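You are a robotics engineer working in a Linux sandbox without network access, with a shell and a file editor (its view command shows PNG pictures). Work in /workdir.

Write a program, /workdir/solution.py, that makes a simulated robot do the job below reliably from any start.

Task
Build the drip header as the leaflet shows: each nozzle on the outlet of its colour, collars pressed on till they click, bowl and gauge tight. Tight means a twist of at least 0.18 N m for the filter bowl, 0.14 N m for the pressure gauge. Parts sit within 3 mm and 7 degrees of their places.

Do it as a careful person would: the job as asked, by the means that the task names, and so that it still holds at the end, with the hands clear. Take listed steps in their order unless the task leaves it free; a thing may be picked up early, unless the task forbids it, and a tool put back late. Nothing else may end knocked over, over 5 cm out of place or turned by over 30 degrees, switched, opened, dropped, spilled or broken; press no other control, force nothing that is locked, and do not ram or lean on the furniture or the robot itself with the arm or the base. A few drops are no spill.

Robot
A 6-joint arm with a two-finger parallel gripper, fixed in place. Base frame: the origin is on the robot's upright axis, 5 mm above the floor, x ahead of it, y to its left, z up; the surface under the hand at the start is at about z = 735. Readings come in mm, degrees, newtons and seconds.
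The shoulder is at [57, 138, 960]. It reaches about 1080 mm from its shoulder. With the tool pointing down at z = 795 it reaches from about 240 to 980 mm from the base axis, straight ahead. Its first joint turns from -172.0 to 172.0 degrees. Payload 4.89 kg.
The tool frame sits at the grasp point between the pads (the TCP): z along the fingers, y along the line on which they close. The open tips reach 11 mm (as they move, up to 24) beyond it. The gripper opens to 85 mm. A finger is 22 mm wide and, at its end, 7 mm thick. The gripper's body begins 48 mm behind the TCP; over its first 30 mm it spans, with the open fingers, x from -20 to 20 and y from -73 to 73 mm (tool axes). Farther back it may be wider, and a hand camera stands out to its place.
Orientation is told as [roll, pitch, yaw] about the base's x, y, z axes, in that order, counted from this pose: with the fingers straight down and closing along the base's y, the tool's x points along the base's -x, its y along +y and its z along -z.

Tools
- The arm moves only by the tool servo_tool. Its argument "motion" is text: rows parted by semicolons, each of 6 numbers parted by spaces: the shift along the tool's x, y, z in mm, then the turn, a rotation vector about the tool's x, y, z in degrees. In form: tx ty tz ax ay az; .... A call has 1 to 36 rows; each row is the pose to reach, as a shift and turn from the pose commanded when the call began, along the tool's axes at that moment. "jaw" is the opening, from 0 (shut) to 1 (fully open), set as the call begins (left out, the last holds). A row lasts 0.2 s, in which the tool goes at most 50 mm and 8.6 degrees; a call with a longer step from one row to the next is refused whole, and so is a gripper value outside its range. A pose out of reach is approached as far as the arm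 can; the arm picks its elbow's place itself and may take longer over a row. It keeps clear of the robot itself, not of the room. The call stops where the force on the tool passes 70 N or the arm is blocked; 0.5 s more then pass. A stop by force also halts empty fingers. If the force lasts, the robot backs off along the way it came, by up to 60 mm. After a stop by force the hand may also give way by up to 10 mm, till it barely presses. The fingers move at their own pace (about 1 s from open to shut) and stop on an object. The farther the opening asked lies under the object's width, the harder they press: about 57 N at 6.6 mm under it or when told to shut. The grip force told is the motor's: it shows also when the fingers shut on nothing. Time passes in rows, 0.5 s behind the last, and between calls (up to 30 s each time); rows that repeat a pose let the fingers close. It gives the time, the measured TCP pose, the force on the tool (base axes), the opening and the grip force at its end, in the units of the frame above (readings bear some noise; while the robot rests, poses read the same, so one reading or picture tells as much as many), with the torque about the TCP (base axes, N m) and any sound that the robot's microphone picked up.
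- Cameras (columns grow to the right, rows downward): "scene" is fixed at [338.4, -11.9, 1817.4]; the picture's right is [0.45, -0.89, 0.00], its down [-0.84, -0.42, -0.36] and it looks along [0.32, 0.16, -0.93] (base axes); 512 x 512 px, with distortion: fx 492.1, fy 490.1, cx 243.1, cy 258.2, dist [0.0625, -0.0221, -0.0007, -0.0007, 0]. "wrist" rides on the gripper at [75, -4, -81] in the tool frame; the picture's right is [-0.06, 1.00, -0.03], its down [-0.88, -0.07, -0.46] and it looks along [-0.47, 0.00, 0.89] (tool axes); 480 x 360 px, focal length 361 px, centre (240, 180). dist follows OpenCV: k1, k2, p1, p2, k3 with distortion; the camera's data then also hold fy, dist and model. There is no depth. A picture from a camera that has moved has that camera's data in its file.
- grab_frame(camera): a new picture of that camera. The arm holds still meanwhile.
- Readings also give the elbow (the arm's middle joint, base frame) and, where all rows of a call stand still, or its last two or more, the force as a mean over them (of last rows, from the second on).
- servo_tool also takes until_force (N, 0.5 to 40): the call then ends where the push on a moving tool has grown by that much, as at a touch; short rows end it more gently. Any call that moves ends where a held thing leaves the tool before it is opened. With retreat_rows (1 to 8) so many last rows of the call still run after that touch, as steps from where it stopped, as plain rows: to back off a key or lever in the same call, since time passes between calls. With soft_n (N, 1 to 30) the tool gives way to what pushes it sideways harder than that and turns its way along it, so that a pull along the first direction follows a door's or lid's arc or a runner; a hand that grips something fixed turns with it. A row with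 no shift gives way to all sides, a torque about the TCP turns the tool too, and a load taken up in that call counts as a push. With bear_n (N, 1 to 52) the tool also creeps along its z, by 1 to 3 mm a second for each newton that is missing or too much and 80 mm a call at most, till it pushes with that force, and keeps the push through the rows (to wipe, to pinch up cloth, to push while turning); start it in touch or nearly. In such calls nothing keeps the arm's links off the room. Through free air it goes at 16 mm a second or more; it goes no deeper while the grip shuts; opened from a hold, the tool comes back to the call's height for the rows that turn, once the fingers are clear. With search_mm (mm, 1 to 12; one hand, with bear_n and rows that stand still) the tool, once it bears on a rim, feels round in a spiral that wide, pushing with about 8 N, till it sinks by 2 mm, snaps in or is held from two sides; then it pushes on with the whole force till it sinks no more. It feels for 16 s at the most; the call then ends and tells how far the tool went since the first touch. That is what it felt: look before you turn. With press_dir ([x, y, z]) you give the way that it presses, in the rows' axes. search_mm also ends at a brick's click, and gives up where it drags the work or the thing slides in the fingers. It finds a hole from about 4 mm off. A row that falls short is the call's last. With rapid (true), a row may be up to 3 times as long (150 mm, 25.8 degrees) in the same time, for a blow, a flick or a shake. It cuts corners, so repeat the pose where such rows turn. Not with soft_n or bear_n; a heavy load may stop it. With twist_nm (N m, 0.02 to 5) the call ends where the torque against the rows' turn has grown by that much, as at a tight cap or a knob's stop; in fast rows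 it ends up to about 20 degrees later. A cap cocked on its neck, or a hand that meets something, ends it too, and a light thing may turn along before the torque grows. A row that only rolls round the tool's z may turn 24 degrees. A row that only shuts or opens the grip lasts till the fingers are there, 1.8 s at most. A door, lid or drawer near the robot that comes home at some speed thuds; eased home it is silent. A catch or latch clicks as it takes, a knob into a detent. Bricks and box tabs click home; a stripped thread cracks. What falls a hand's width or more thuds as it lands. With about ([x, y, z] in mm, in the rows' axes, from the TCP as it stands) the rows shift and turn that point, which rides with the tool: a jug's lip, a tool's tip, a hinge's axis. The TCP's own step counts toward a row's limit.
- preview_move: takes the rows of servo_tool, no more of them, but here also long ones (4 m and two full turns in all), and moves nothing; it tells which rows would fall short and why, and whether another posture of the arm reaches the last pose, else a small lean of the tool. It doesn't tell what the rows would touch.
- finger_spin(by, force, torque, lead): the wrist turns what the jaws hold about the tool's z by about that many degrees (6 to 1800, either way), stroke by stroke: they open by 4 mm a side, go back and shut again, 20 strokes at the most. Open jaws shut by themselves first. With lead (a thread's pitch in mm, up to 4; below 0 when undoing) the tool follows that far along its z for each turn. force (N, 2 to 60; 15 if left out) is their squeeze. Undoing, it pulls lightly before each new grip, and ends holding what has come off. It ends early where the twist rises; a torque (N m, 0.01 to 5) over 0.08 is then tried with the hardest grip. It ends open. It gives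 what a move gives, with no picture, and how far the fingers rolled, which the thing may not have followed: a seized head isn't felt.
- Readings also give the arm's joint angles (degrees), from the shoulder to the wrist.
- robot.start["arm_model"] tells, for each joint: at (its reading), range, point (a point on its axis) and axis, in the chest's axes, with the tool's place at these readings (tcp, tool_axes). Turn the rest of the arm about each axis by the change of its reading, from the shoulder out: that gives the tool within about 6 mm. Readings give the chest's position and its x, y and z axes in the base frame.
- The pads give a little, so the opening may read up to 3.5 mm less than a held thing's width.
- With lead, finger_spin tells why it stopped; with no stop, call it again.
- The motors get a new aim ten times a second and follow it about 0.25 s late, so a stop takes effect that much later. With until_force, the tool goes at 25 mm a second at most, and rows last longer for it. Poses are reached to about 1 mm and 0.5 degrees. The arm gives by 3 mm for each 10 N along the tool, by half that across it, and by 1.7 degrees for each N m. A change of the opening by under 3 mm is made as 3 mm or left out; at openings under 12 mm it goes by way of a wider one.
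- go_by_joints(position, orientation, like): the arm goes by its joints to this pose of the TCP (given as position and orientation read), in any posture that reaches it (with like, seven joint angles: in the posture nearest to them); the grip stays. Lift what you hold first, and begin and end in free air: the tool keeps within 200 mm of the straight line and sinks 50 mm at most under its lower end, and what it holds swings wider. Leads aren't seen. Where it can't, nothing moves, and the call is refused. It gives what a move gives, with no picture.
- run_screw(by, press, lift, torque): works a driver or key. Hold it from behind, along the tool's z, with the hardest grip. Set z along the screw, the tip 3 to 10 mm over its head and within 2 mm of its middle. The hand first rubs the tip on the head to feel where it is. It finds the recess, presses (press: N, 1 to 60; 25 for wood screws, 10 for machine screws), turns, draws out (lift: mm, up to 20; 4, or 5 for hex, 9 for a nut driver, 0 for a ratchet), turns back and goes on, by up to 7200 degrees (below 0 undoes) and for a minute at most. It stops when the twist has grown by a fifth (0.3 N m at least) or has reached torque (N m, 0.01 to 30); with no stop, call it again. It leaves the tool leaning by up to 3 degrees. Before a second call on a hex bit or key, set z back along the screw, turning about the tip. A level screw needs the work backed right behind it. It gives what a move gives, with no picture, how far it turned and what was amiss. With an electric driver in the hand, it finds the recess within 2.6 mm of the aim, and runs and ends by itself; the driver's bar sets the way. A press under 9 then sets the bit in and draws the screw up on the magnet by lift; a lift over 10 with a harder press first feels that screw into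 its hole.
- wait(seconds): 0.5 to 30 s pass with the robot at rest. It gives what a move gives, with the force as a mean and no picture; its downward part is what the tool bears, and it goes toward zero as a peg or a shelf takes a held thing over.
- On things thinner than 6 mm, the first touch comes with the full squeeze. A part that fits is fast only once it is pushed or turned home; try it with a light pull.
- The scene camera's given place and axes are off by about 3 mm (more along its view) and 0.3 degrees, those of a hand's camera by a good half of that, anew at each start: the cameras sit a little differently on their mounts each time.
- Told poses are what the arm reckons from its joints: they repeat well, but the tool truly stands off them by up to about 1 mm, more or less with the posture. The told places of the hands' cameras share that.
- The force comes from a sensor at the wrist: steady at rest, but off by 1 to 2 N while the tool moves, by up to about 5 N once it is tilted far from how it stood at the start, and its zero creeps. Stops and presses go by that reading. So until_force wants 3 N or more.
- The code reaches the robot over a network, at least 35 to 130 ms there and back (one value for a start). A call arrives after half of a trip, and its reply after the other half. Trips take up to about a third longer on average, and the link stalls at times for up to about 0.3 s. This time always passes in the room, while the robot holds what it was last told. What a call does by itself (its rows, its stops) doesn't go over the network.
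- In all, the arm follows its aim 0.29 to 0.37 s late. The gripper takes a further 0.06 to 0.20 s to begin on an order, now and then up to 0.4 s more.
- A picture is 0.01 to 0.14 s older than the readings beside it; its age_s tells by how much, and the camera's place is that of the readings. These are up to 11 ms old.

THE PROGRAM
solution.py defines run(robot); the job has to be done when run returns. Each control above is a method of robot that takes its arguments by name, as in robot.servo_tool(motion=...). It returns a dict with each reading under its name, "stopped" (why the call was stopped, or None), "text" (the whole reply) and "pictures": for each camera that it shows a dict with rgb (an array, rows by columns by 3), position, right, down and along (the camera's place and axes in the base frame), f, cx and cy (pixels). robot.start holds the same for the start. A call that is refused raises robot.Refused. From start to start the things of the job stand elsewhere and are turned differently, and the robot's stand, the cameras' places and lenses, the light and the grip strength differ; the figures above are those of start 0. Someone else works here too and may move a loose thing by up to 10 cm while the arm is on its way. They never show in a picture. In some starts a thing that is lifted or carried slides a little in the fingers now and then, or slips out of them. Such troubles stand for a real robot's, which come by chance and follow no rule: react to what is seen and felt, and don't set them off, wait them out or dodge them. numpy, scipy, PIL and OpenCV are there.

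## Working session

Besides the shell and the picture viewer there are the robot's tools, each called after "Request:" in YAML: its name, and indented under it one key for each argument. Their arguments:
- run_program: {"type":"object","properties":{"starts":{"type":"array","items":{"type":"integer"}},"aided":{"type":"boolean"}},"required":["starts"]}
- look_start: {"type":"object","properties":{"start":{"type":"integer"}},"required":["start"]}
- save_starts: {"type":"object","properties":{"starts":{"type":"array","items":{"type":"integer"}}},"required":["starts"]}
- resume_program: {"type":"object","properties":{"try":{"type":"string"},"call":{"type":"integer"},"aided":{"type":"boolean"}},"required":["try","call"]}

Start 0 reads:
time: 0.0
position: [619.4, 146.1, 1061.3]
orientation: [0.0, 0.1, -0.1]
force: [-0.1, -0.1, -0.1]
torque: [0.01, -0.01, -0.01]
finger_gap: 85.1
gripper_force: 0.0
joint angles: [1.2, 10.6, 0.0, 90.4, 100.8, 90.0, 1.3]
elbow: [138.0, 9.1, 1378.0]
chest position: [-0.0, -0.0, 959.9]
chest axes: [[1.0, 0.0, 0.0], [0.0, 1.0, 0.0], [0.0, 0.0, 1.0]]
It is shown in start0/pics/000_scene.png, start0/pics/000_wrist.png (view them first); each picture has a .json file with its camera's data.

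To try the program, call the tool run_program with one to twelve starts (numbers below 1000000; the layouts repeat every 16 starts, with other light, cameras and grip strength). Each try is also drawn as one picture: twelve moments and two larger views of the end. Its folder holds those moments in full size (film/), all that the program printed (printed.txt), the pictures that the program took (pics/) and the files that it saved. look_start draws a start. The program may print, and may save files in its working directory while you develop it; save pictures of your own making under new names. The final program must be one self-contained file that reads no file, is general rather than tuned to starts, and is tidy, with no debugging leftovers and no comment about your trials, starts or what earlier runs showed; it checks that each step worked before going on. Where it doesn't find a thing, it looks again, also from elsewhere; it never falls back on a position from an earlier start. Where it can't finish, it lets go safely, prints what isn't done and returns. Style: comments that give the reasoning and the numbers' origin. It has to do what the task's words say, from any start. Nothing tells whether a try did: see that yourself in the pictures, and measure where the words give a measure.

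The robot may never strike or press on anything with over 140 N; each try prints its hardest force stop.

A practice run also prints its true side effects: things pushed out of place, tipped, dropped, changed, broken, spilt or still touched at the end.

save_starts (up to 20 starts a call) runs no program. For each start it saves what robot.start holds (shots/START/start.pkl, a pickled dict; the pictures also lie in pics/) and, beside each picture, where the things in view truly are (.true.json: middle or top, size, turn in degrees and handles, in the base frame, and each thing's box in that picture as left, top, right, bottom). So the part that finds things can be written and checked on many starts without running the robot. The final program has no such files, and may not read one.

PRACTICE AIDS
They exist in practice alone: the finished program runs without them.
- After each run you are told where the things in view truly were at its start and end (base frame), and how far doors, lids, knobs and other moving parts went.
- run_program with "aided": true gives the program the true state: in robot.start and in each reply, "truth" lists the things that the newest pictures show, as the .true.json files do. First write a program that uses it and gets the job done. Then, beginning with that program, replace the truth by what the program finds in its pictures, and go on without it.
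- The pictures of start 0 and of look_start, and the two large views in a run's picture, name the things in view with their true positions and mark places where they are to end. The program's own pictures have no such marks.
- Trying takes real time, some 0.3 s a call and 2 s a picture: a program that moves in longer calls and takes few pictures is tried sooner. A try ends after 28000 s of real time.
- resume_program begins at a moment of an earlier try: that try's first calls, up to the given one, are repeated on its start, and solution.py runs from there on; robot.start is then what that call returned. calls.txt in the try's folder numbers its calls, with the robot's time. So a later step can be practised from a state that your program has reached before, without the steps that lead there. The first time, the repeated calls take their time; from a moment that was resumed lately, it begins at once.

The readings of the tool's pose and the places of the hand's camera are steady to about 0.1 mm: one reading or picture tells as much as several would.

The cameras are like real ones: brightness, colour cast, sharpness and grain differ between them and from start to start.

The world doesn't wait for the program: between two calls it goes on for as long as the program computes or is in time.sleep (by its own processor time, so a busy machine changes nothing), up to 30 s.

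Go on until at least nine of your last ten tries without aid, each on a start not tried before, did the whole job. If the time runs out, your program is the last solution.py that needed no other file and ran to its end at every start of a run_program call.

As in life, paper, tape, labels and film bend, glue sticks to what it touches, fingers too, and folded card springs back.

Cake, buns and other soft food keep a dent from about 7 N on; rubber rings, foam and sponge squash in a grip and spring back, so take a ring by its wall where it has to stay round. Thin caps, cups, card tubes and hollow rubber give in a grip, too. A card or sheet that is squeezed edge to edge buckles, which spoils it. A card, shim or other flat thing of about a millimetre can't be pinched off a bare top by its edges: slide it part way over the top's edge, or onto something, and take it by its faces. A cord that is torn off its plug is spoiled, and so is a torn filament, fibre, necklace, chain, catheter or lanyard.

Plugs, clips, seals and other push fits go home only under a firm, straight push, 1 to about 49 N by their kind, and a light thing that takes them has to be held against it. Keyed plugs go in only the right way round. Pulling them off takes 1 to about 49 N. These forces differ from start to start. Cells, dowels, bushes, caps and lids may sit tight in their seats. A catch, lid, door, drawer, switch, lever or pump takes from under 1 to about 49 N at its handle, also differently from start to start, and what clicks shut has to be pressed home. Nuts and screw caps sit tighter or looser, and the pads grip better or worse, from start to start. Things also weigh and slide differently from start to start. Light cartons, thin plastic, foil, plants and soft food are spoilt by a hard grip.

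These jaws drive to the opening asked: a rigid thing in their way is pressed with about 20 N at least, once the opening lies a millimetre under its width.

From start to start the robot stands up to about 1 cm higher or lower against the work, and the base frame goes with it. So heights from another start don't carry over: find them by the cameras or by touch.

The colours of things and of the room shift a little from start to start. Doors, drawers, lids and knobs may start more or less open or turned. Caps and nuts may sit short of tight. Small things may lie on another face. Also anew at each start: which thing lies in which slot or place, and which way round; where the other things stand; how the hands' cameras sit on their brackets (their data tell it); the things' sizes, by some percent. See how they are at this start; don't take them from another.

```bash
cd /workdir; ls -laR . | head -50; cat start0/pics/*.json; nproc; python3 -V; pip list 2>/dev/null
```

```text
.:
total 16
drwxr-xr-x  4 agent agent 4096 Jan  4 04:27 .
drwxr-xr-x 22 root  root  4096 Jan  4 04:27 ..
drwxr-xr-x  2 agent agent 4096 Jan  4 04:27 pics
drwxr-xr-x  3 agent agent 4096 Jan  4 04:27 start0

./pics:
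total 8
drwxr-xr-x 2 agent agent 4096 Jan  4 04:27 .
drwxr-xr-x 4 agent agent 4096 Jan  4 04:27 ..

./start0:
total 12
drwxr-xr-x 3 agent agent 4096 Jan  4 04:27 .
drwxr-xr-x 4 agent agent 4096 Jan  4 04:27 ..
drwxr-xr-x 2 agent agent 4096 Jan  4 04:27 pics

./start0/pics:
total 680
drwxr-xr-x 2 agent agent   4096 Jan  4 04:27 .
drwxr-xr-x 3 agent agent   4096 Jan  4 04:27 ..
-rw-r--r-- 1 agent agent    275 Jan  1  1970 000_scene.json
-rw-r--r-- 1 agent agent 416421 Jan  1  1970 000_scene.png
-rw-r--r-- 1 agent agent    192 Jan  1  1970 000_wrist.json
-rw-r--r-- 1 agent agent 260550 Jan  1  1970 000_wrist.png
{"position": [338.4, -11.9, 1817.4], "right": [0.4467, -0.8947, 0.0], "down": [-0.836, -0.4174, -0.3563], "along": [0.3187, 0.1592, -0.9344], "f": 492.1, "cx": 243.1, "cy": 258.2, "fy": 490.1, "dist": [0.0625, -0.0221, -0.0007, -0.0007, 0], "model": "radial", "age_s": 0.036}{"position": [546.5, 142.9, 1141.8], "right": [0.058, 0.9977, 0.0337], "down": [0.8839, -0.067, 0.463], "along": [0.4642, 0.003, -0.8857], "f": 360.6, "cx": 240.0, "cy": 180.0, "age_s": 0.044}2
Python 3.13.15
```

View /workdir/start0/pics/000_scene.png

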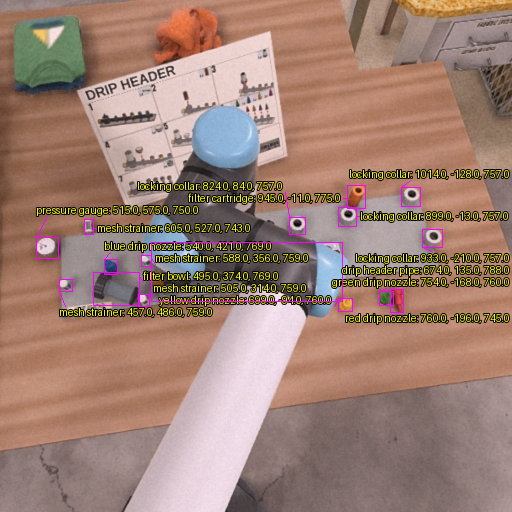

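View /workdir/start0/pics/000_wrist.png

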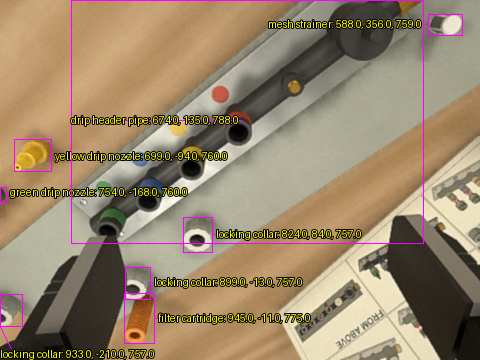

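Request:
save_starts:
  starts: [0,1,2,3,4,5,6,7,8,9,10,11,12,13,14,15]

```text
shots/0: start.pkl, pics/000_scene.true.json, pics/000_wrist.true.json
shots/1: start.pkl, pics/000_scene.true.json, pics/000_wrist.true.json
shots/2: start.pkl, pics/000_scene.true.json, pics/000_wrist.true.json
shots/3: start.pkl, pics/000_scene.true.json, pics/000_wrist.true.json
shots/4: start.pkl, pics/000_scene.true.json, pics/000_wrist.true.json
shots/5: start.pkl, pics/000_scene.true.json, pics/000_wrist.true.json
shots/6: start.pkl, pics/000_scene.true.json, pics/000_wrist.true.json
shots/7: start.pkl, pics/000_scene.true.json, pics/000_wrist.true.json
shots/8: start.pkl, pics/000_scene.true.json, pics/000_wrist.true.json
shots/9: start.pkl, pics/000_scene.true.json, pics/000_wrist.true.json
shots/10: start.pkl, pics/000_scene.true.json, pics/000_wrist.true.json
shots/11: start.pkl, pics/000_scene.true.json, pics/000_wrist.true.json
shots/12: start.pkl, pics/000_scene.true.json, pics/000_wrist.true.json
shots/13: start.pkl, pics/000_scene.true.json, pics/000_wrist.true.json
shots/14: start.pkl, pics/000_scene.true.json, pics/000_wrist.true.json
shots/15: start.pkl, pics/000_scene.true.json, pics/000_wrist.true.json
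```

Request:
look_start:
  start: 1

```text
time: 0.0
position: [244.6, 395.5, 1113.2]
orientation: [0.1, 0.0, 0.1]
force: [-0.1, -0.3, 0.1]
torque: [0.04, -0.02, 0.0]
finger_gap: 85.1
gripper_force: 0.1
joint angles: [47.1, -10.3, 0.0, 103.7, 93.4, 90.0, 46.9]
elbow: [3.1, -51.1, 1377.8]
chest position: [-0.1, -0.0, 960.0]
chest axes: [[1.0, 0.0, 0.0], [0.0, 1.0, 0.0], [0.0, 0.0, 1.0]]
pictures: runs/002_start1/pics/000_scene.png, runs/002_start1/pics/000_wrist.png
```

```bash
cd /workdir; cat shots/0/pics/000_scene.true.json; echo; python3 -c "
import pickle
d=pickle.load(open('shots/0/start.pkl','rb'))
for k,v in d.items():
    if k!='pictures': print(k,':',v)
print(d['pictures']['wrist'].keys())
"; ls shots/0/pics; free -g; python3 -c "import cv2,scipy,numpy;print(cv2.__version__,scipy.__version__,numpy.__version__)"; python3 -c "import torch"; python3 -c "import sklearn"; python3 -c "import numba"; which gcc g++ cc
```

```text
{"time_s": 0.0, "things": [{"name": "filter cartridge", "centre": [945.0, -11.0, 775.0], "size": [28.0, 28.0, 64.0], "yaw": -12.0, "tilt": 0, "foot_top_z": [743.0, 807.0], "box": [347, 185, 365, 208]}, {"name": "mesh strainer", "centre": [457.0, 486.0, 759.0], "size": [18.0, 18.0, 32.0], "yaw": 162.0, "tilt": 0, "foot_top_z": [743.0, 775.0], "box": [59, 279, 72, 291]}, {"name": "red drip nozzle", "centre": [760.0, -196.0, 745.0], "size": [27.0, 27.0, 51.0], "yaw": 122.0, "tilt": 100, "foot_top_z": [725.0, 765.0], "box": [390, 289, 403, 312]}, {"name": "mesh strainer", "centre": [588.0, 356.0, 759.0], "size": [18.0, 18.0, 32.0], "yaw": 27.0, "tilt": 0, "foot_top_z": [743.0, 775.0], "box": [141, 255, 151, 266]}, {"name": "yellow drip nozzle", "centre": [699.0, -94.0, 760.0], "size": [27.0, 27.0, 51.0], "yaw": -57.0, "tilt": 0, "foot_top_z":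 [735.0, 786.0], "box": [338, 298, 352, 311]}, {"name": "mesh strainer", "centre": [505.0, 314.0, 759.0], "size": [18.0, 18.0, 32.0], "yaw": 107.0, "tilt": 0, "foot_top_z": [743.0, 775.0], "box": [138, 294, 149, 306]}, {"name": "blue drip nozzle", "centre": [540.0, 421.0, 769.0], "size": [27.0, 27.0, 51.0], "yaw": -2.0, "tilt": 0, "foot_top_z": [743.0, 794.0], "box": [104, 259, 117, 274]}, {"name": "mesh strainer", "centre": [605.0, 527.0, 743.0], "size": [18.0, 18.0, 32.0], "yaw": -53.0, "tilt": 90, "foot_top_z": [731.0, 756.0], "box": [84, 219, 93, 234]}, {"name": "green drip nozzle", "centre": [754.0, -168.0, 760.0], "size": [27.0, 27.0, 51.0], "yaw": -126.0, "tilt": 0, "foot_top_z": [735.0, 786.0], "box": [379, 291, 393, 305]}, {"name": "filter bowl", "centre": [495.0, 374.0, 769.0], "size": [59.0, 59.0, 85.0], "yaw": 1.0, "tilt": 97, "foot_top_z": [723.0, 816.0], "box": [93, 272, 139, 305]}, {"name": "pressure gauge", "centre": [515.0, 575.0, 750.0], "size": [45.0, 45.0, 31.0], "yaw": -135.0, "tilt": 0, "foot_top_z": [735.0, 766.0], "box": [36, 237, 58, 258]}, {"name": "locking collar", "centre": [824.0, 84.0, 757.0], "size": [36.0, 36.0, 27.0], "yaw": 140.0, "tilt": 0, "foot_top_z": [743.0, 770.0], "box": [289, 217, 305, 234]}, {"name": "locking collar", "centre": [933.0, -210.0, 757.0], "size": [36.0, 36.0, 27.0], "yaw": 34.0, "tilt": 0, "foot_top_z": [743.0, 770.0], "box": [422, 229, 442, 247]}, {"name": "locking collar", "centre": [1014.0, -128.0, 757.0], "size": [36.0, 36.0, 27.0], "yaw": 43.0, "tilt": 0, "foot_top_z": [743.0, 770.0], "box": [401, 187, 420, 206]}, {"name": "locking collar", "centre": [899.0, -13.0, 757.0], "size": [36.0, 36.0, 27.0], "yaw": 174.0, "tilt": 0, "foot_top_z": [743.0, 770.0], "box": [338, 207, 356, 226]}, {"name": "drip header pipe",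 "centre": [674.0, 135.0, 788.0], "size": [435.0, 85.0, 91.0], "yaw": -55.0, "tilt": 0, "foot_top_z": [743.0, 834.0], "box": [151, 242, 342, 301]}]}
stopped : None
text : time: 0.0
position: [619.4, 146.1, 1061.3]
orientation: [0.0, 0.1, -0.1]
force: [-0.1, -0.1, -0.1]
torque: [0.01, -0.01, -0.01]
finger_gap: 85.1
gripper_force: 0.0
joint angles: [1.2, 10.6, 0.0, 90.4, 100.8, 90.0, 1.3]
elbow: [138.0, 9.1, 1378.0]
chest position: [-0.0, -0.0, 959.9]
chest axes: [[1.0, 0.0, 0.0], [0.0, 1.0, 0.0], [0.0, 0.0, 1.0]]
time : 0.0
position : [619.4, 146.1, 1061.3]
orientation : [0.0, 0.1, -0.1]
force : [-0.1, -0.1, -0.1]
torque : [0.01, -0.01, -0.01]
finger_gap : 85.1
gripper_force : 0.0
joint angles : [1.2, 10.6, 0.0, 90.4, 100.8, 90.0, 1.3]
elbow : [138.0, 9.1, 1378.0]
chest position : [-0.0, -0.0, 959.9]
chest axes : [[1.0, 0.0, 0.0], [0.0, 1.0, 0.0], [0.0, 0.0, 1.0]]
arm_model : {'at': [1.24, 10.56, 0.0, 90.37, 100.85, 90.01, 1.31], 'range': [[-170.0, 170.0], [-95.0, 112.0], [0.0, 0.0], [2.0, 164.0], [-66.0, 273.0], [-170.0, 170.0], [-175.0, 175.0]], 'point': [[60.0, 0.0, 0.0], [57.0, 138.0, 0.0], [57.0, 138.0, 0.0], [137.7, 8.7, 417.8], [522.5, 17.0, 343.5], [519.7, 144.0, 343.5], [619.6, 146.2, 243.4]], 'axis': [[0.0, 0.0, 1.0], [-0.0217, 0.9998, 0.0], [0.0, 0.0, 0.0], [-0.0217, 0.9998, 0.0], [0.0217, -0.9998, 0.0], [-0.9998, -0.0217, 0.0013], [-0.0013, -0.0002, -1.0]], 'slides': [False, False, False, False, False, False, False], 'tcp': [619.4, 146.1, 101.3], 'tool_axes': [[-1.0, 0.0011, 0.0013], [0.0011, 1.0, -0.0002], [-0.0013, -0.0002, -1.0]]}
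dict_keys(['position', 'right', 'down', 'along', 'f', 'cx', 'cy', 'age_s', 'rgb'])
000_scene.json
000_scene.png
000_scene.true.json
000_wrist.json
000_wrist.png
000_wrist.true.json
               total        used        free      shared  buff/cache   available
Mem:               3           0           3           0           0           3
Swap:              0           0           0
4.12.0 1.16.1 2.3.5Traceback (most recent call last):
  File "<string>", line 1, in <module>
    import torch
ModuleNotFoundError: No module named 'torch'
Traceback (most recent call last):
  File "<string>", line 1, in <module>
    import sklearn
ModuleNotFoundError: No module named 'sklearn'
Traceback (most recent call last):
  File "<string>", line 1, in <module>
    import numba
ModuleNotFoundError: No module named 'numba'
which: no gcc in (/usr/local/sbin:/usr/local/bin:/usr/sbin:/usr/bin:/sbin:/bin)
which: no g++ in (/usr/local/sbin:/usr/local/bin:/usr/sbin:/usr/bin:/sbin:/bin)
which: no cc in (/usr/local/sbin:/usr/local/bin:/usr/sbin:/usr/bin:/sbin:/bin)
```

```bash
cd /workdir; mkdir -p v; python3 -c "
import cv2,numpy as np
for k in range(2):
    ims=[cv2.imread(f'shots/{i}/pics/000_scene.png') for i in range(8*k,8*k+8)]
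    cv2.imwrite(f'v/sc{k}.png',np.vstack([np.hstack(ims[:4]),np.hstack(ims[4:])]))
ims=[cv2.imread(f'shots/{i}/pics/000_wrist.png') for i in range(16)]
cv2.imwrite(f'v/wr.png',np.vstack([np.hstack(ims[4*j:4*j+4]) for j in range(4)]))
"
```

```text
(no output)
```

View /workdir/v/sc0.png

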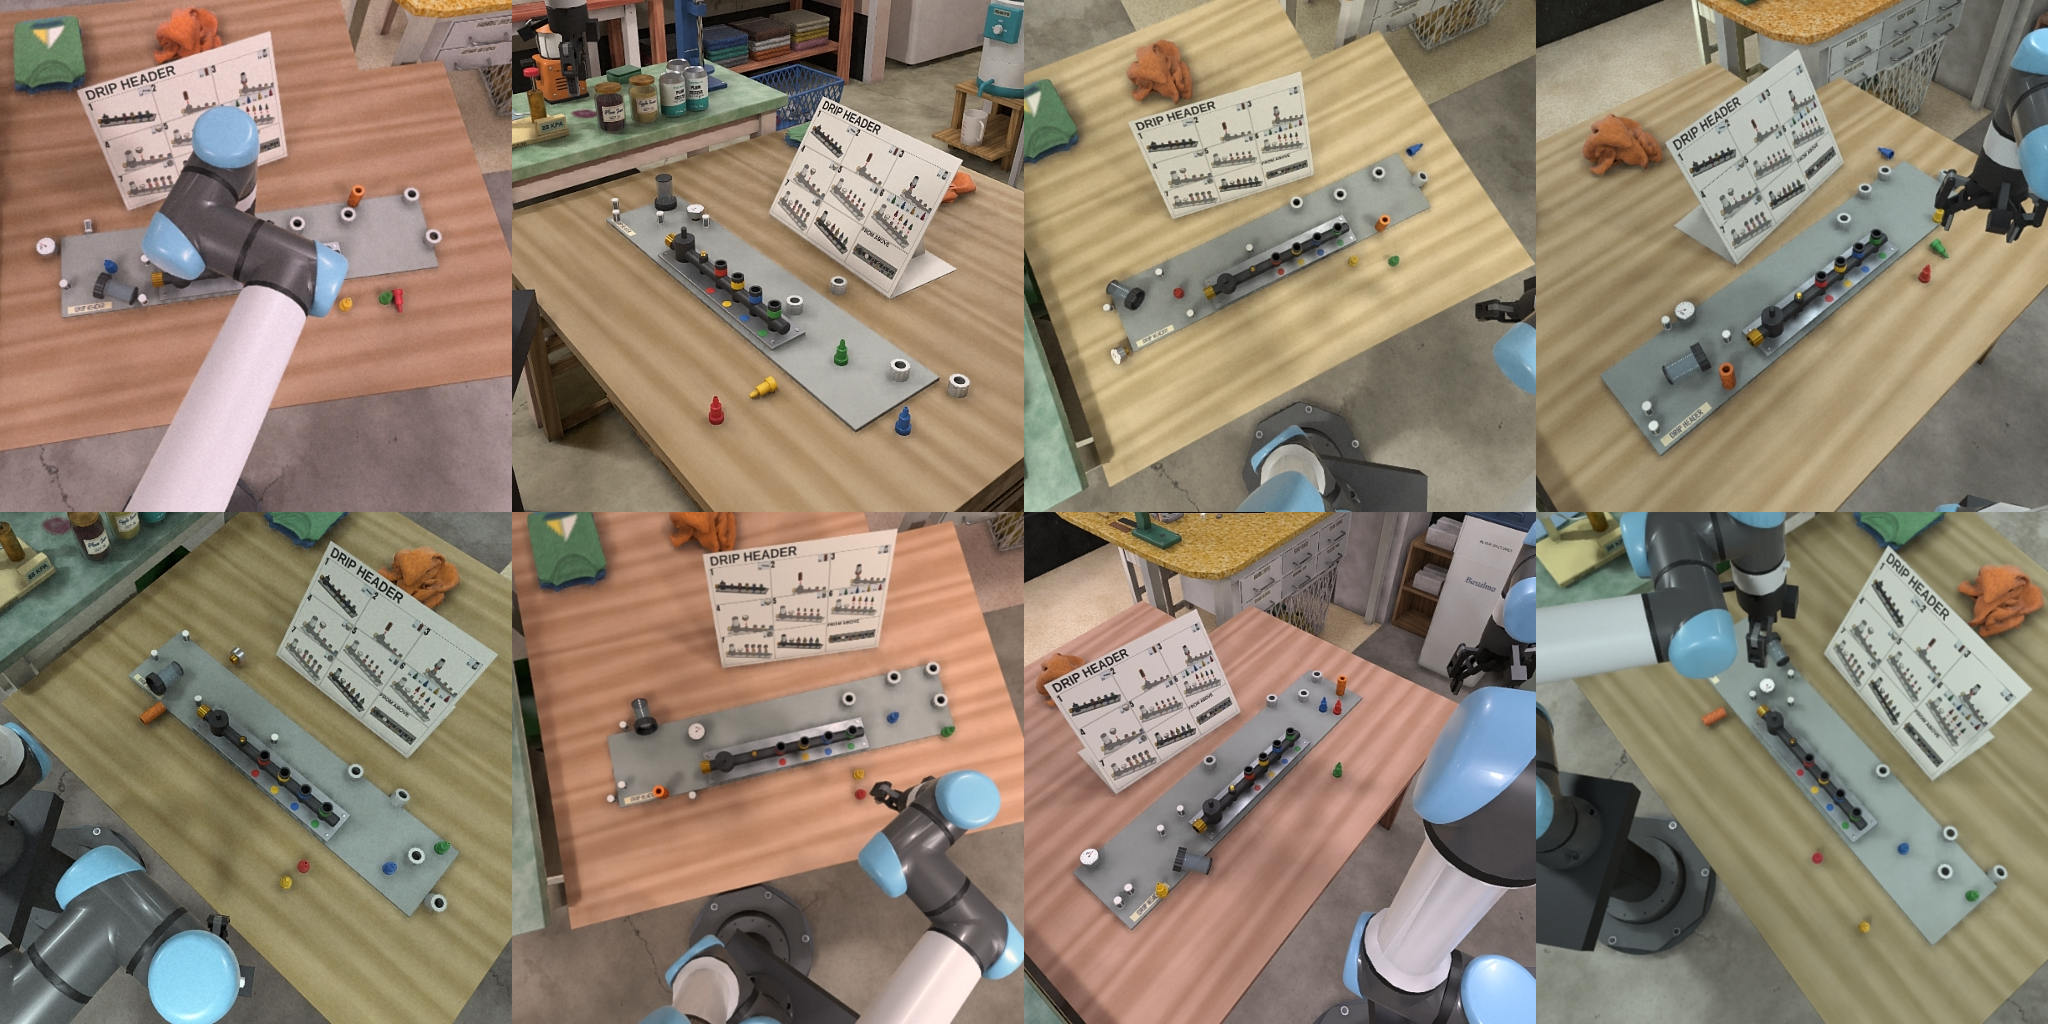

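View /workdir/v/sc1.png

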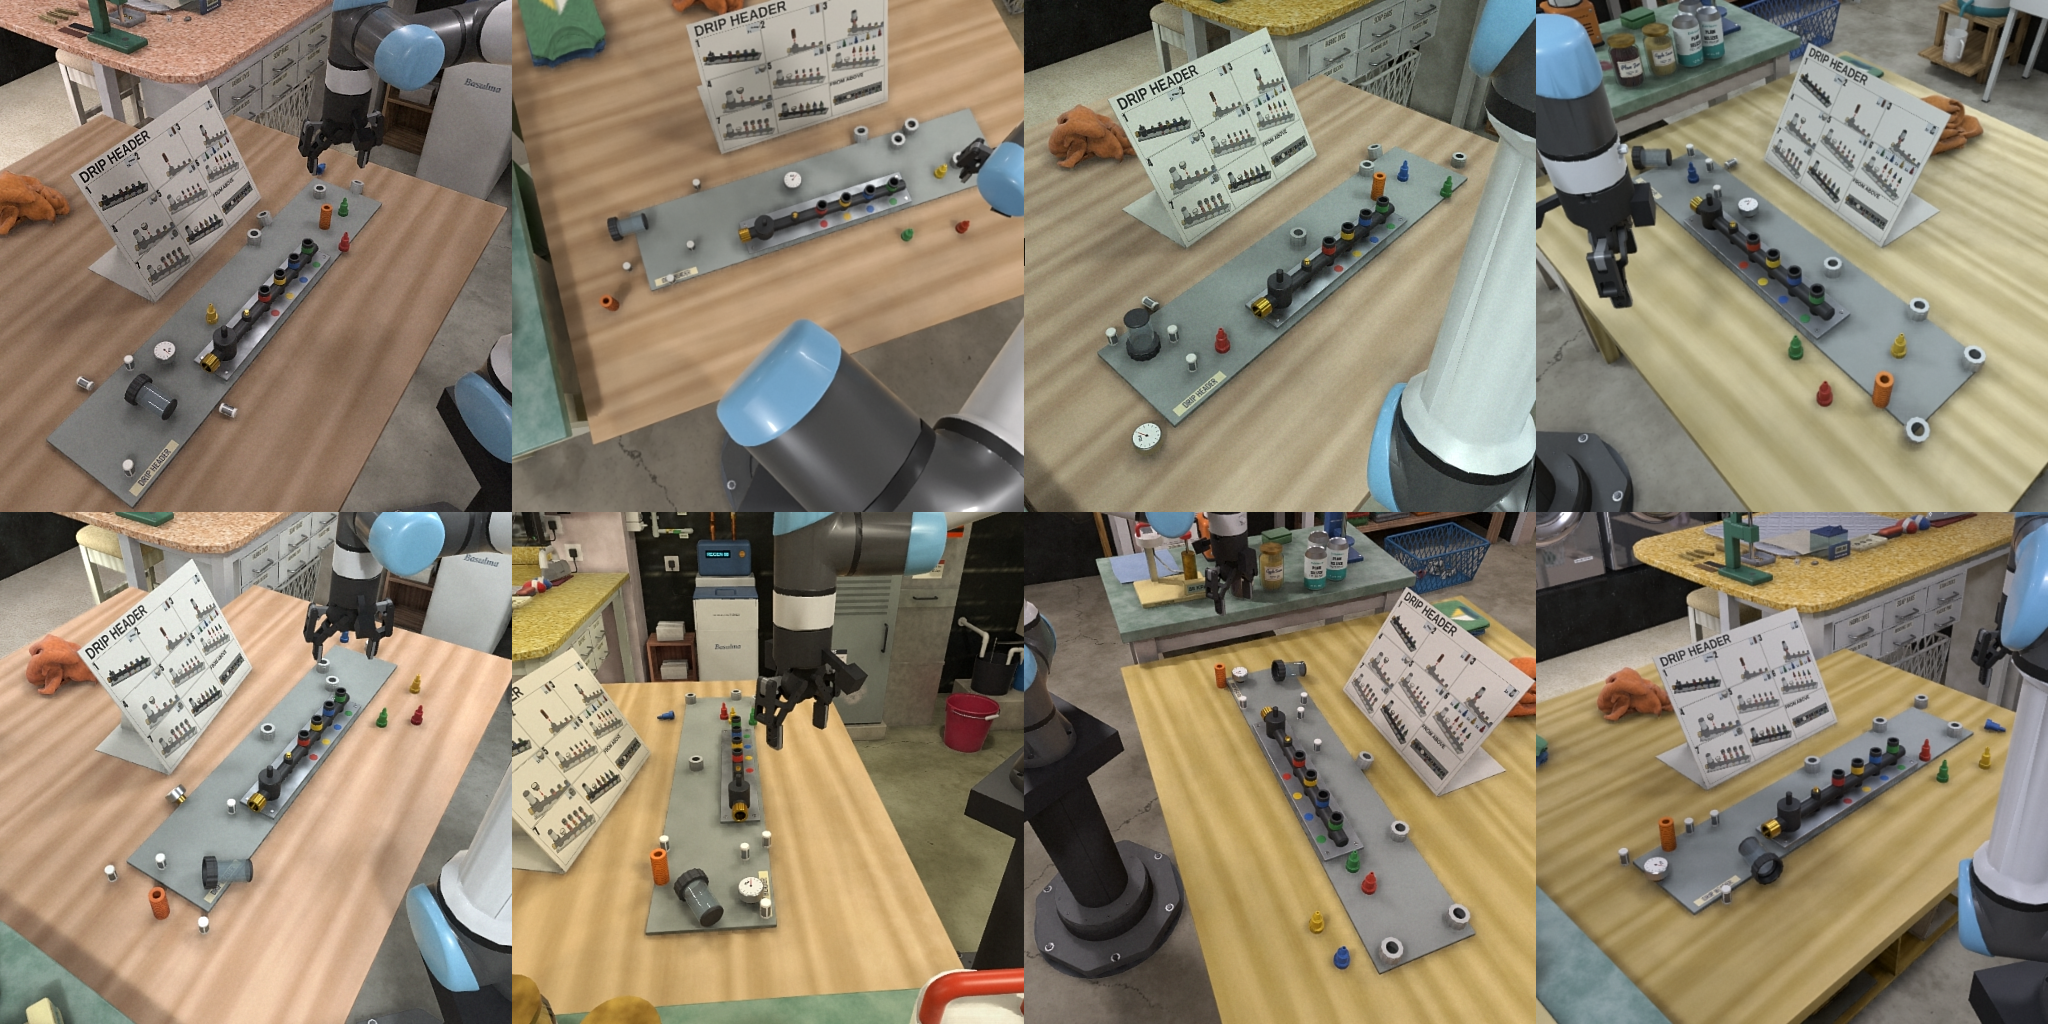

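View /workdir/v/wr.png

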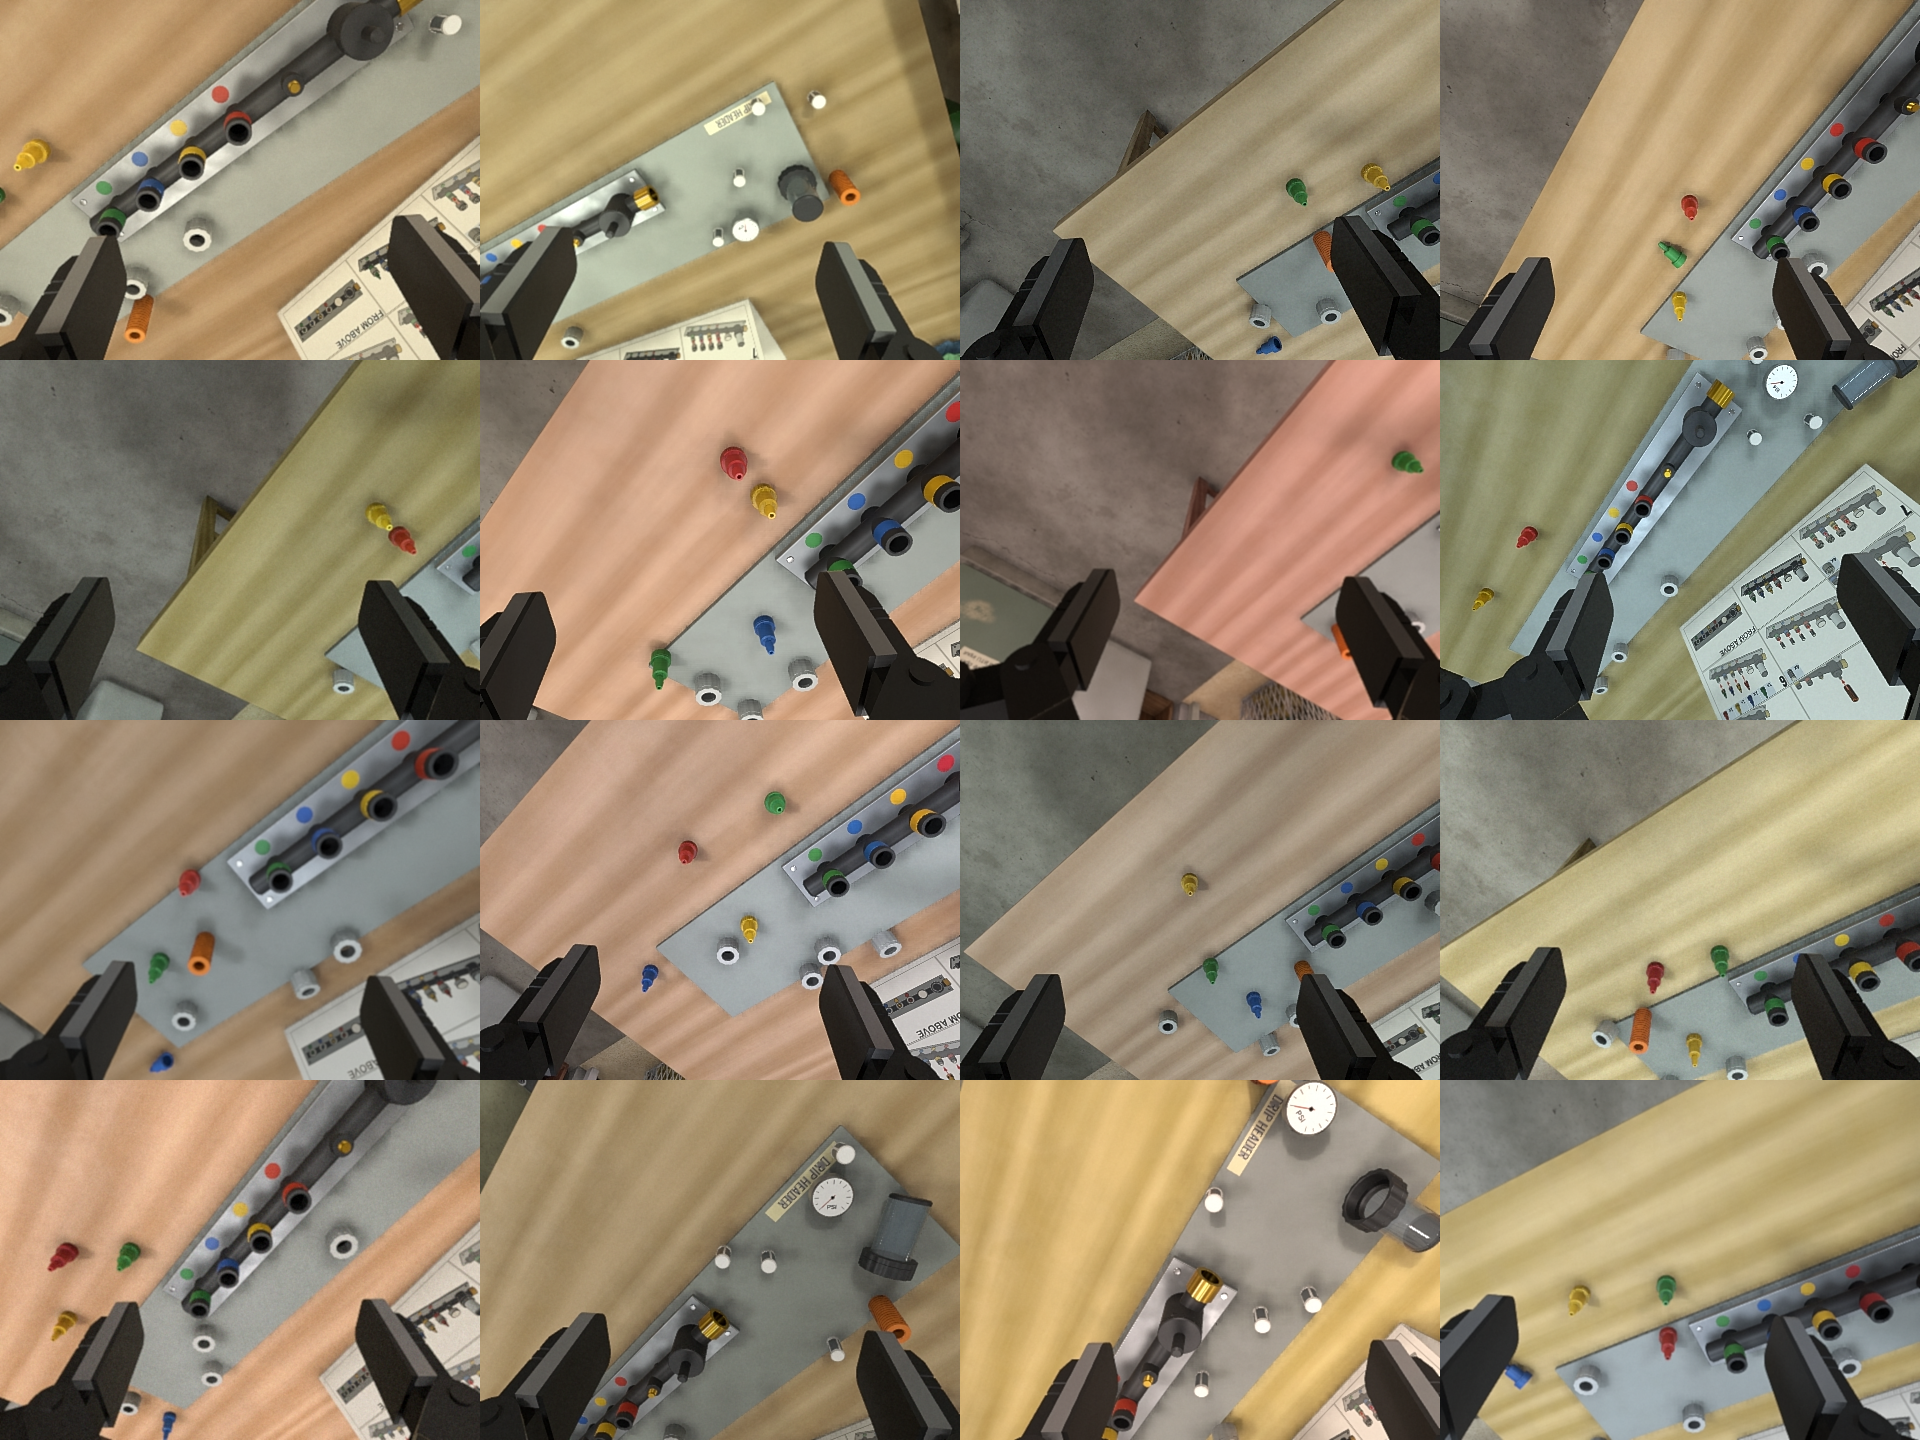

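```bash
cd /workdir; cat > tab.py <<'E'
import json,pickle,sys,numpy as np
for i in map(int,sys.argv[1:]):
    T={}
    for c in ('scene','wrist'):
        for t in json.load(open(f'shots/{i}/pics/000_{c}.true.json'))['things']:
            T[(t['name'],tuple(t['centre']))]=t
    d=pickle.load(open(f'shots/{i}/start.pkl','rb'))
    h=[t for t in T.values() if 'header' in t['name']][0]
    print('---',i,d['position'],d['orientation'],'hdr',h['centre'],h['size'],h['yaw'],h['foot_top_z'], 'n',len(T))
    a=np.radians(h['yaw']);R=np.array([[np.cos(a),np.sin(a)],[-np.sin(a),np.cos(a)]])
    s=[]
    for k,t in sorted(T.items()):
        if 'header' in t['name']: continue
        p=R@(np.array(t['centre'][:2])-h['centre'][:2])
        s.append(f"{t['name'].split()[0][:3]}{t['name'].split()[-1][:3]}({p[0]:.0f},{p[1]:.0f},{t['centre'][2]-h['foot_top_z'][0]:.0f};r{np.hypot(*t['centre'][:2]):.0f})"+(f"T{t['tilt']}" if t['tilt'] else ''))
    print(' '.join(s))
    print({t['name']:t['size'] for t in T.values() if 'green' in t['name'] or 'nozzle' not in t['name']}.values())
E
python3 tab.py $(seq 0 15)
```

```text
--- 0 [619.4, 146.1, 1061.3] [0.0, 0.1, -0.1] hdr [674.0, 135.0, 788.0] [435.0, 85.0, 91.0] -55.0 [743.0, 834.0] n 16
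blunoz(-311,54,26;r685) filbow(-298,-10,26;r620)T97 filcar(275,138,32;r945) grenoz(294,-108,17;r772) loccol(128,94,14;r828) loccol(250,99,14;r899) loccol(431,14,14;r956) loccol(410,128,14;r1022) messtr(-412,24,16;r667) messtr(-244,-36,16;r595) messtr(-230,56,16;r687) messtr(-361,168,0;r802)T90 pregau(-452,122,7;r772) rednoz(320,-119,2;r785)T100 yelnoz(202,-111,17;r705)
dict_values([[28.0, 28.0, 64.0], [18.0, 18.0, 32.0], [27.0, 27.0, 51.0], [59.0, 59.0, 85.0], [45.0, 45.0, 31.0], [36.0, 36.0, 27.0], [435.0, 85.0, 91.0]])Traceback (most recent call last):
  File "/workdir/tab.py", line 8, in <module>
    h=[t for t in T.values() if 'header' in t['name']][0]
      ~~~~~~~~~~~~~~~~~~~~~~~~~~~~~~~~~~~~~~~~~~~~~~~~^^^
IndexError: list index out of range
```

```bash
cd /workdir; for i in 1 2 3 4; do python3 -c "
import json
for c in ('scene','wrist'):
  for t in json.load(open('shots/$i/pics/000_'+c+'.true.json'))['things']: print($i,c,t)
" | grep -v -E "strainer|collar|nozzle" ; done
```

```text
1 scene {'name': 'filter cartridge', 'centre': [384.0, 586.0, 779.0], 'size': [26.0, 26.0, 59.0], 'yaw': -93.0, 'tilt': 0, 'foot_top_z': [749.0, 808.0], 'box': [147, 182, 158, 195]}
1 scene {'name': 'filter bowl', 'centre': [390.0, 524.0, 797.0], 'size': [54.0, 54.0, 79.0], 'yaw': -99.0, 'tilt': 0, 'foot_top_z': [757.0, 836.0], 'box': [143, 174, 165, 211]}
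1 scene {'name': 'pressure gauge', 'centre': [463.0, 456.0, 772.0], 'size': [41.0, 41.0, 29.0], 'yaw': -34.0, 'tilt': 0, 'foot_top_z': [757.0, 786.0], 'box': [174, 204, 193, 221]}
1 scene {'name': 'canning lid', 'centre': [243.0, 798.0, 962.0], 'size': [68.0, 68.0, 8.0], 'yaw': 24.0, 'tilt': 0, 'foot_top_z': [958.0, 966.0], 'box': [82, 82, 109, 93]}
1 wrist {'name': 'filter cartridge', 'centre': [384.0, 586.0, 779.0], 'size': [26.0, 26.0, 59.0], 'yaw': -93.0, 'tilt': 0, 'foot_top_z': [749.0, 808.0], 'box': [348, 169, 380, 206]}
1 wrist {'name': 'filter bowl', 'centre': [390.0, 524.0, 797.0], 'size': [54.0, 54.0, 79.0], 'yaw': -99.0, 'tilt': 0, 'foot_top_z': [757.0, 836.0], 'box': [297, 164, 344, 222]}
1 wrist {'name': 'pressure gauge', 'centre': [463.0, 456.0, 772.0], 'size': [41.0, 41.0, 29.0], 'yaw': -34.0, 'tilt': 0, 'foot_top_z': [757.0, 786.0], 'box': [251, 213, 280, 241]}
1 wrist {'name': 'canning lid', 'centre': [243.0, 798.0, 962.0], 'size': [68.0, 68.0, 8.0], 'yaw': 24.0, 'tilt': 0, 'foot_top_z': [958.0, 966.0]}
2 scene {'name': 'filter cartridge', 'centre': [758.0, -78.0, 785.0], 'size': [27.0, 27.0, 63.0], 'yaw': -159.0, 'tilt': 0, 'foot_top_z': [753.0, 816.0], 'box': [351, 214, 366, 231]}
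2 scene {'name': 'filter bowl', 'centre': [479.0, 568.0, 779.0], 'size': [58.0, 58.0, 84.0], 'yaw': 71.0, 'tilt': 97, 'foot_top_z': [745.0, 813.0], 'box': [81, 279, 122, 310]}
2 scene {'name': 'pressure gauge', 'centre': [330.0, 546.0, 763.0], 'size': [44.0, 44.0, 31.0], 'yaw': -178.0, 'tilt': 53, 'foot_top_z': [729.0, 796.0], 'box': [87, 346, 105, 365]}
2 wrist {'name': 'filter cartridge', 'centre': [758.0, -78.0, 785.0], 'size': [27.0, 27.0, 63.0], 'yaw': -159.0, 'tilt': 0, 'foot_top_z': [753.0, 816.0], 'box': [353, 231, 374, 272]}
2 wrist {'name': 'filter bowl', 'centre': [479.0, 568.0, 779.0], 'size': [58.0, 58.0, 84.0], 'yaw': 71.0, 'tilt': 97, 'foot_top_z': [745.0, 813.0]}
2 wrist {'name': 'pressure gauge', 'centre': [330.0, 546.0, 763.0], 'size': [44.0, 44.0, 31.0], 'yaw': -178.0, 'tilt': 53, 'foot_top_z': [729.0, 796.0]}
3 scene {'name': 'filter cartridge', 'centre': [252.0, 550.0, 787.0], 'size': [25.0, 25.0, 58.0], 'yaw': -12.0, 'tilt': 0, 'foot_top_z': [758.0, 816.0], 'box': [182, 362, 200, 390]}
3 scene {'name': 'filter bowl', 'centre': [255.0, 632.0, 782.0], 'size': [53.0, 53.0, 77.0], 'yaw': 135.0, 'tilt': 97, 'foot_top_z': [751.0, 813.0], 'box': [125, 342, 175, 385]}
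3 scene {'name': 'pressure gauge', 'centre': [363.0, 679.0, 772.0], 'size': [41.0, 41.0, 28.0], 'yaw': -101.0, 'tilt': 0, 'foot_top_z': [758.0, 786.0], 'box': [139, 301, 161, 323]}
3 scene {'name': 'drip header pipe', 'centre': [499.0, 431.0, 799.0], 'size': [393.0, 77.0, 82.0], 'yaw': -32.0, 'tilt': 0, 'foot_top_z': [758.0, 840.0], 'box': [205, 229, 364, 358]}
3 wrist {'name': 'filter cartridge', 'centre': [252.0, 550.0, 787.0], 'size': [25.0, 25.0, 58.0], 'yaw': -12.0, 'tilt': 0, 'foot_top_z': [758.0, 816.0]}
3 wrist {'name': 'filter bowl', 'centre': [255.0, 632.0, 782.0], 'size': [53.0, 53.0, 77.0], 'yaw': 135.0, 'tilt': 97, 'foot_top_z': [751.0, 813.0]}
3 wrist {'name': 'pressure gauge', 'centre': [363.0, 679.0, 772.0], 'size': [41.0, 41.0, 28.0], 'yaw': -101.0, 'tilt': 0, 'foot_top_z': [758.0, 786.0]}
3 wrist {'name': 'drip header pipe', 'centre': [499.0, 431.0, 799.0], 'size': [393.0, 77.0, 82.0], 'yaw': -32.0, 'tilt': 0, 'foot_top_z': [758.0, 840.0], 'box': [290, 15, 480, 262]}
4 scene {'name': 'filter cartridge', 'centre': [315.0, 376.0, 745.0], 'size': [27.0, 27.0, 62.0], 'yaw': -40.0, 'tilt': 90, 'foot_top_z': [729.0, 761.0], 'box': [139, 189, 166, 213]}
4 scene {'name': 'filter bowl', 'centre': [332.0, 469.0, 766.0], 'size': [57.0, 57.0, 83.0], 'yaw': 54.0, 'tilt': 97, 'foot_top_z': [732.0, 799.0], 'box': [145, 149, 183, 184]}
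4 scene {'name': 'pressure gauge', 'centre': [493.0, 558.0, 753.0], 'size': [44.0, 44.0, 30.0], 'yaw': 142.0, 'tilt': 90, 'foot_top_z': [727.0, 779.0], 'box': [229, 135, 246, 153]}
4 wrist {'name': 'filter cartridge', 'centre': [315.0, 376.0, 745.0], 'size': [27.0, 27.0, 62.0], 'yaw': -40.0, 'tilt': 90, 'foot_top_z': [729.0, 761.0]}
4 wrist {'name': 'filter bowl', 'centre': [332.0, 469.0, 766.0], 'size': [57.0, 57.0, 83.0], 'yaw': 54.0, 'tilt': 97, 'foot_top_z': [732.0, 799.0]}
4 wrist {'name': 'pressure gauge', 'centre': [493.0, 558.0, 753.0], 'size': [44.0, 44.0, 30.0], 'yaw': 142.0, 'tilt': 90, 'foot_top_z': [727.0, 779.0]}
```

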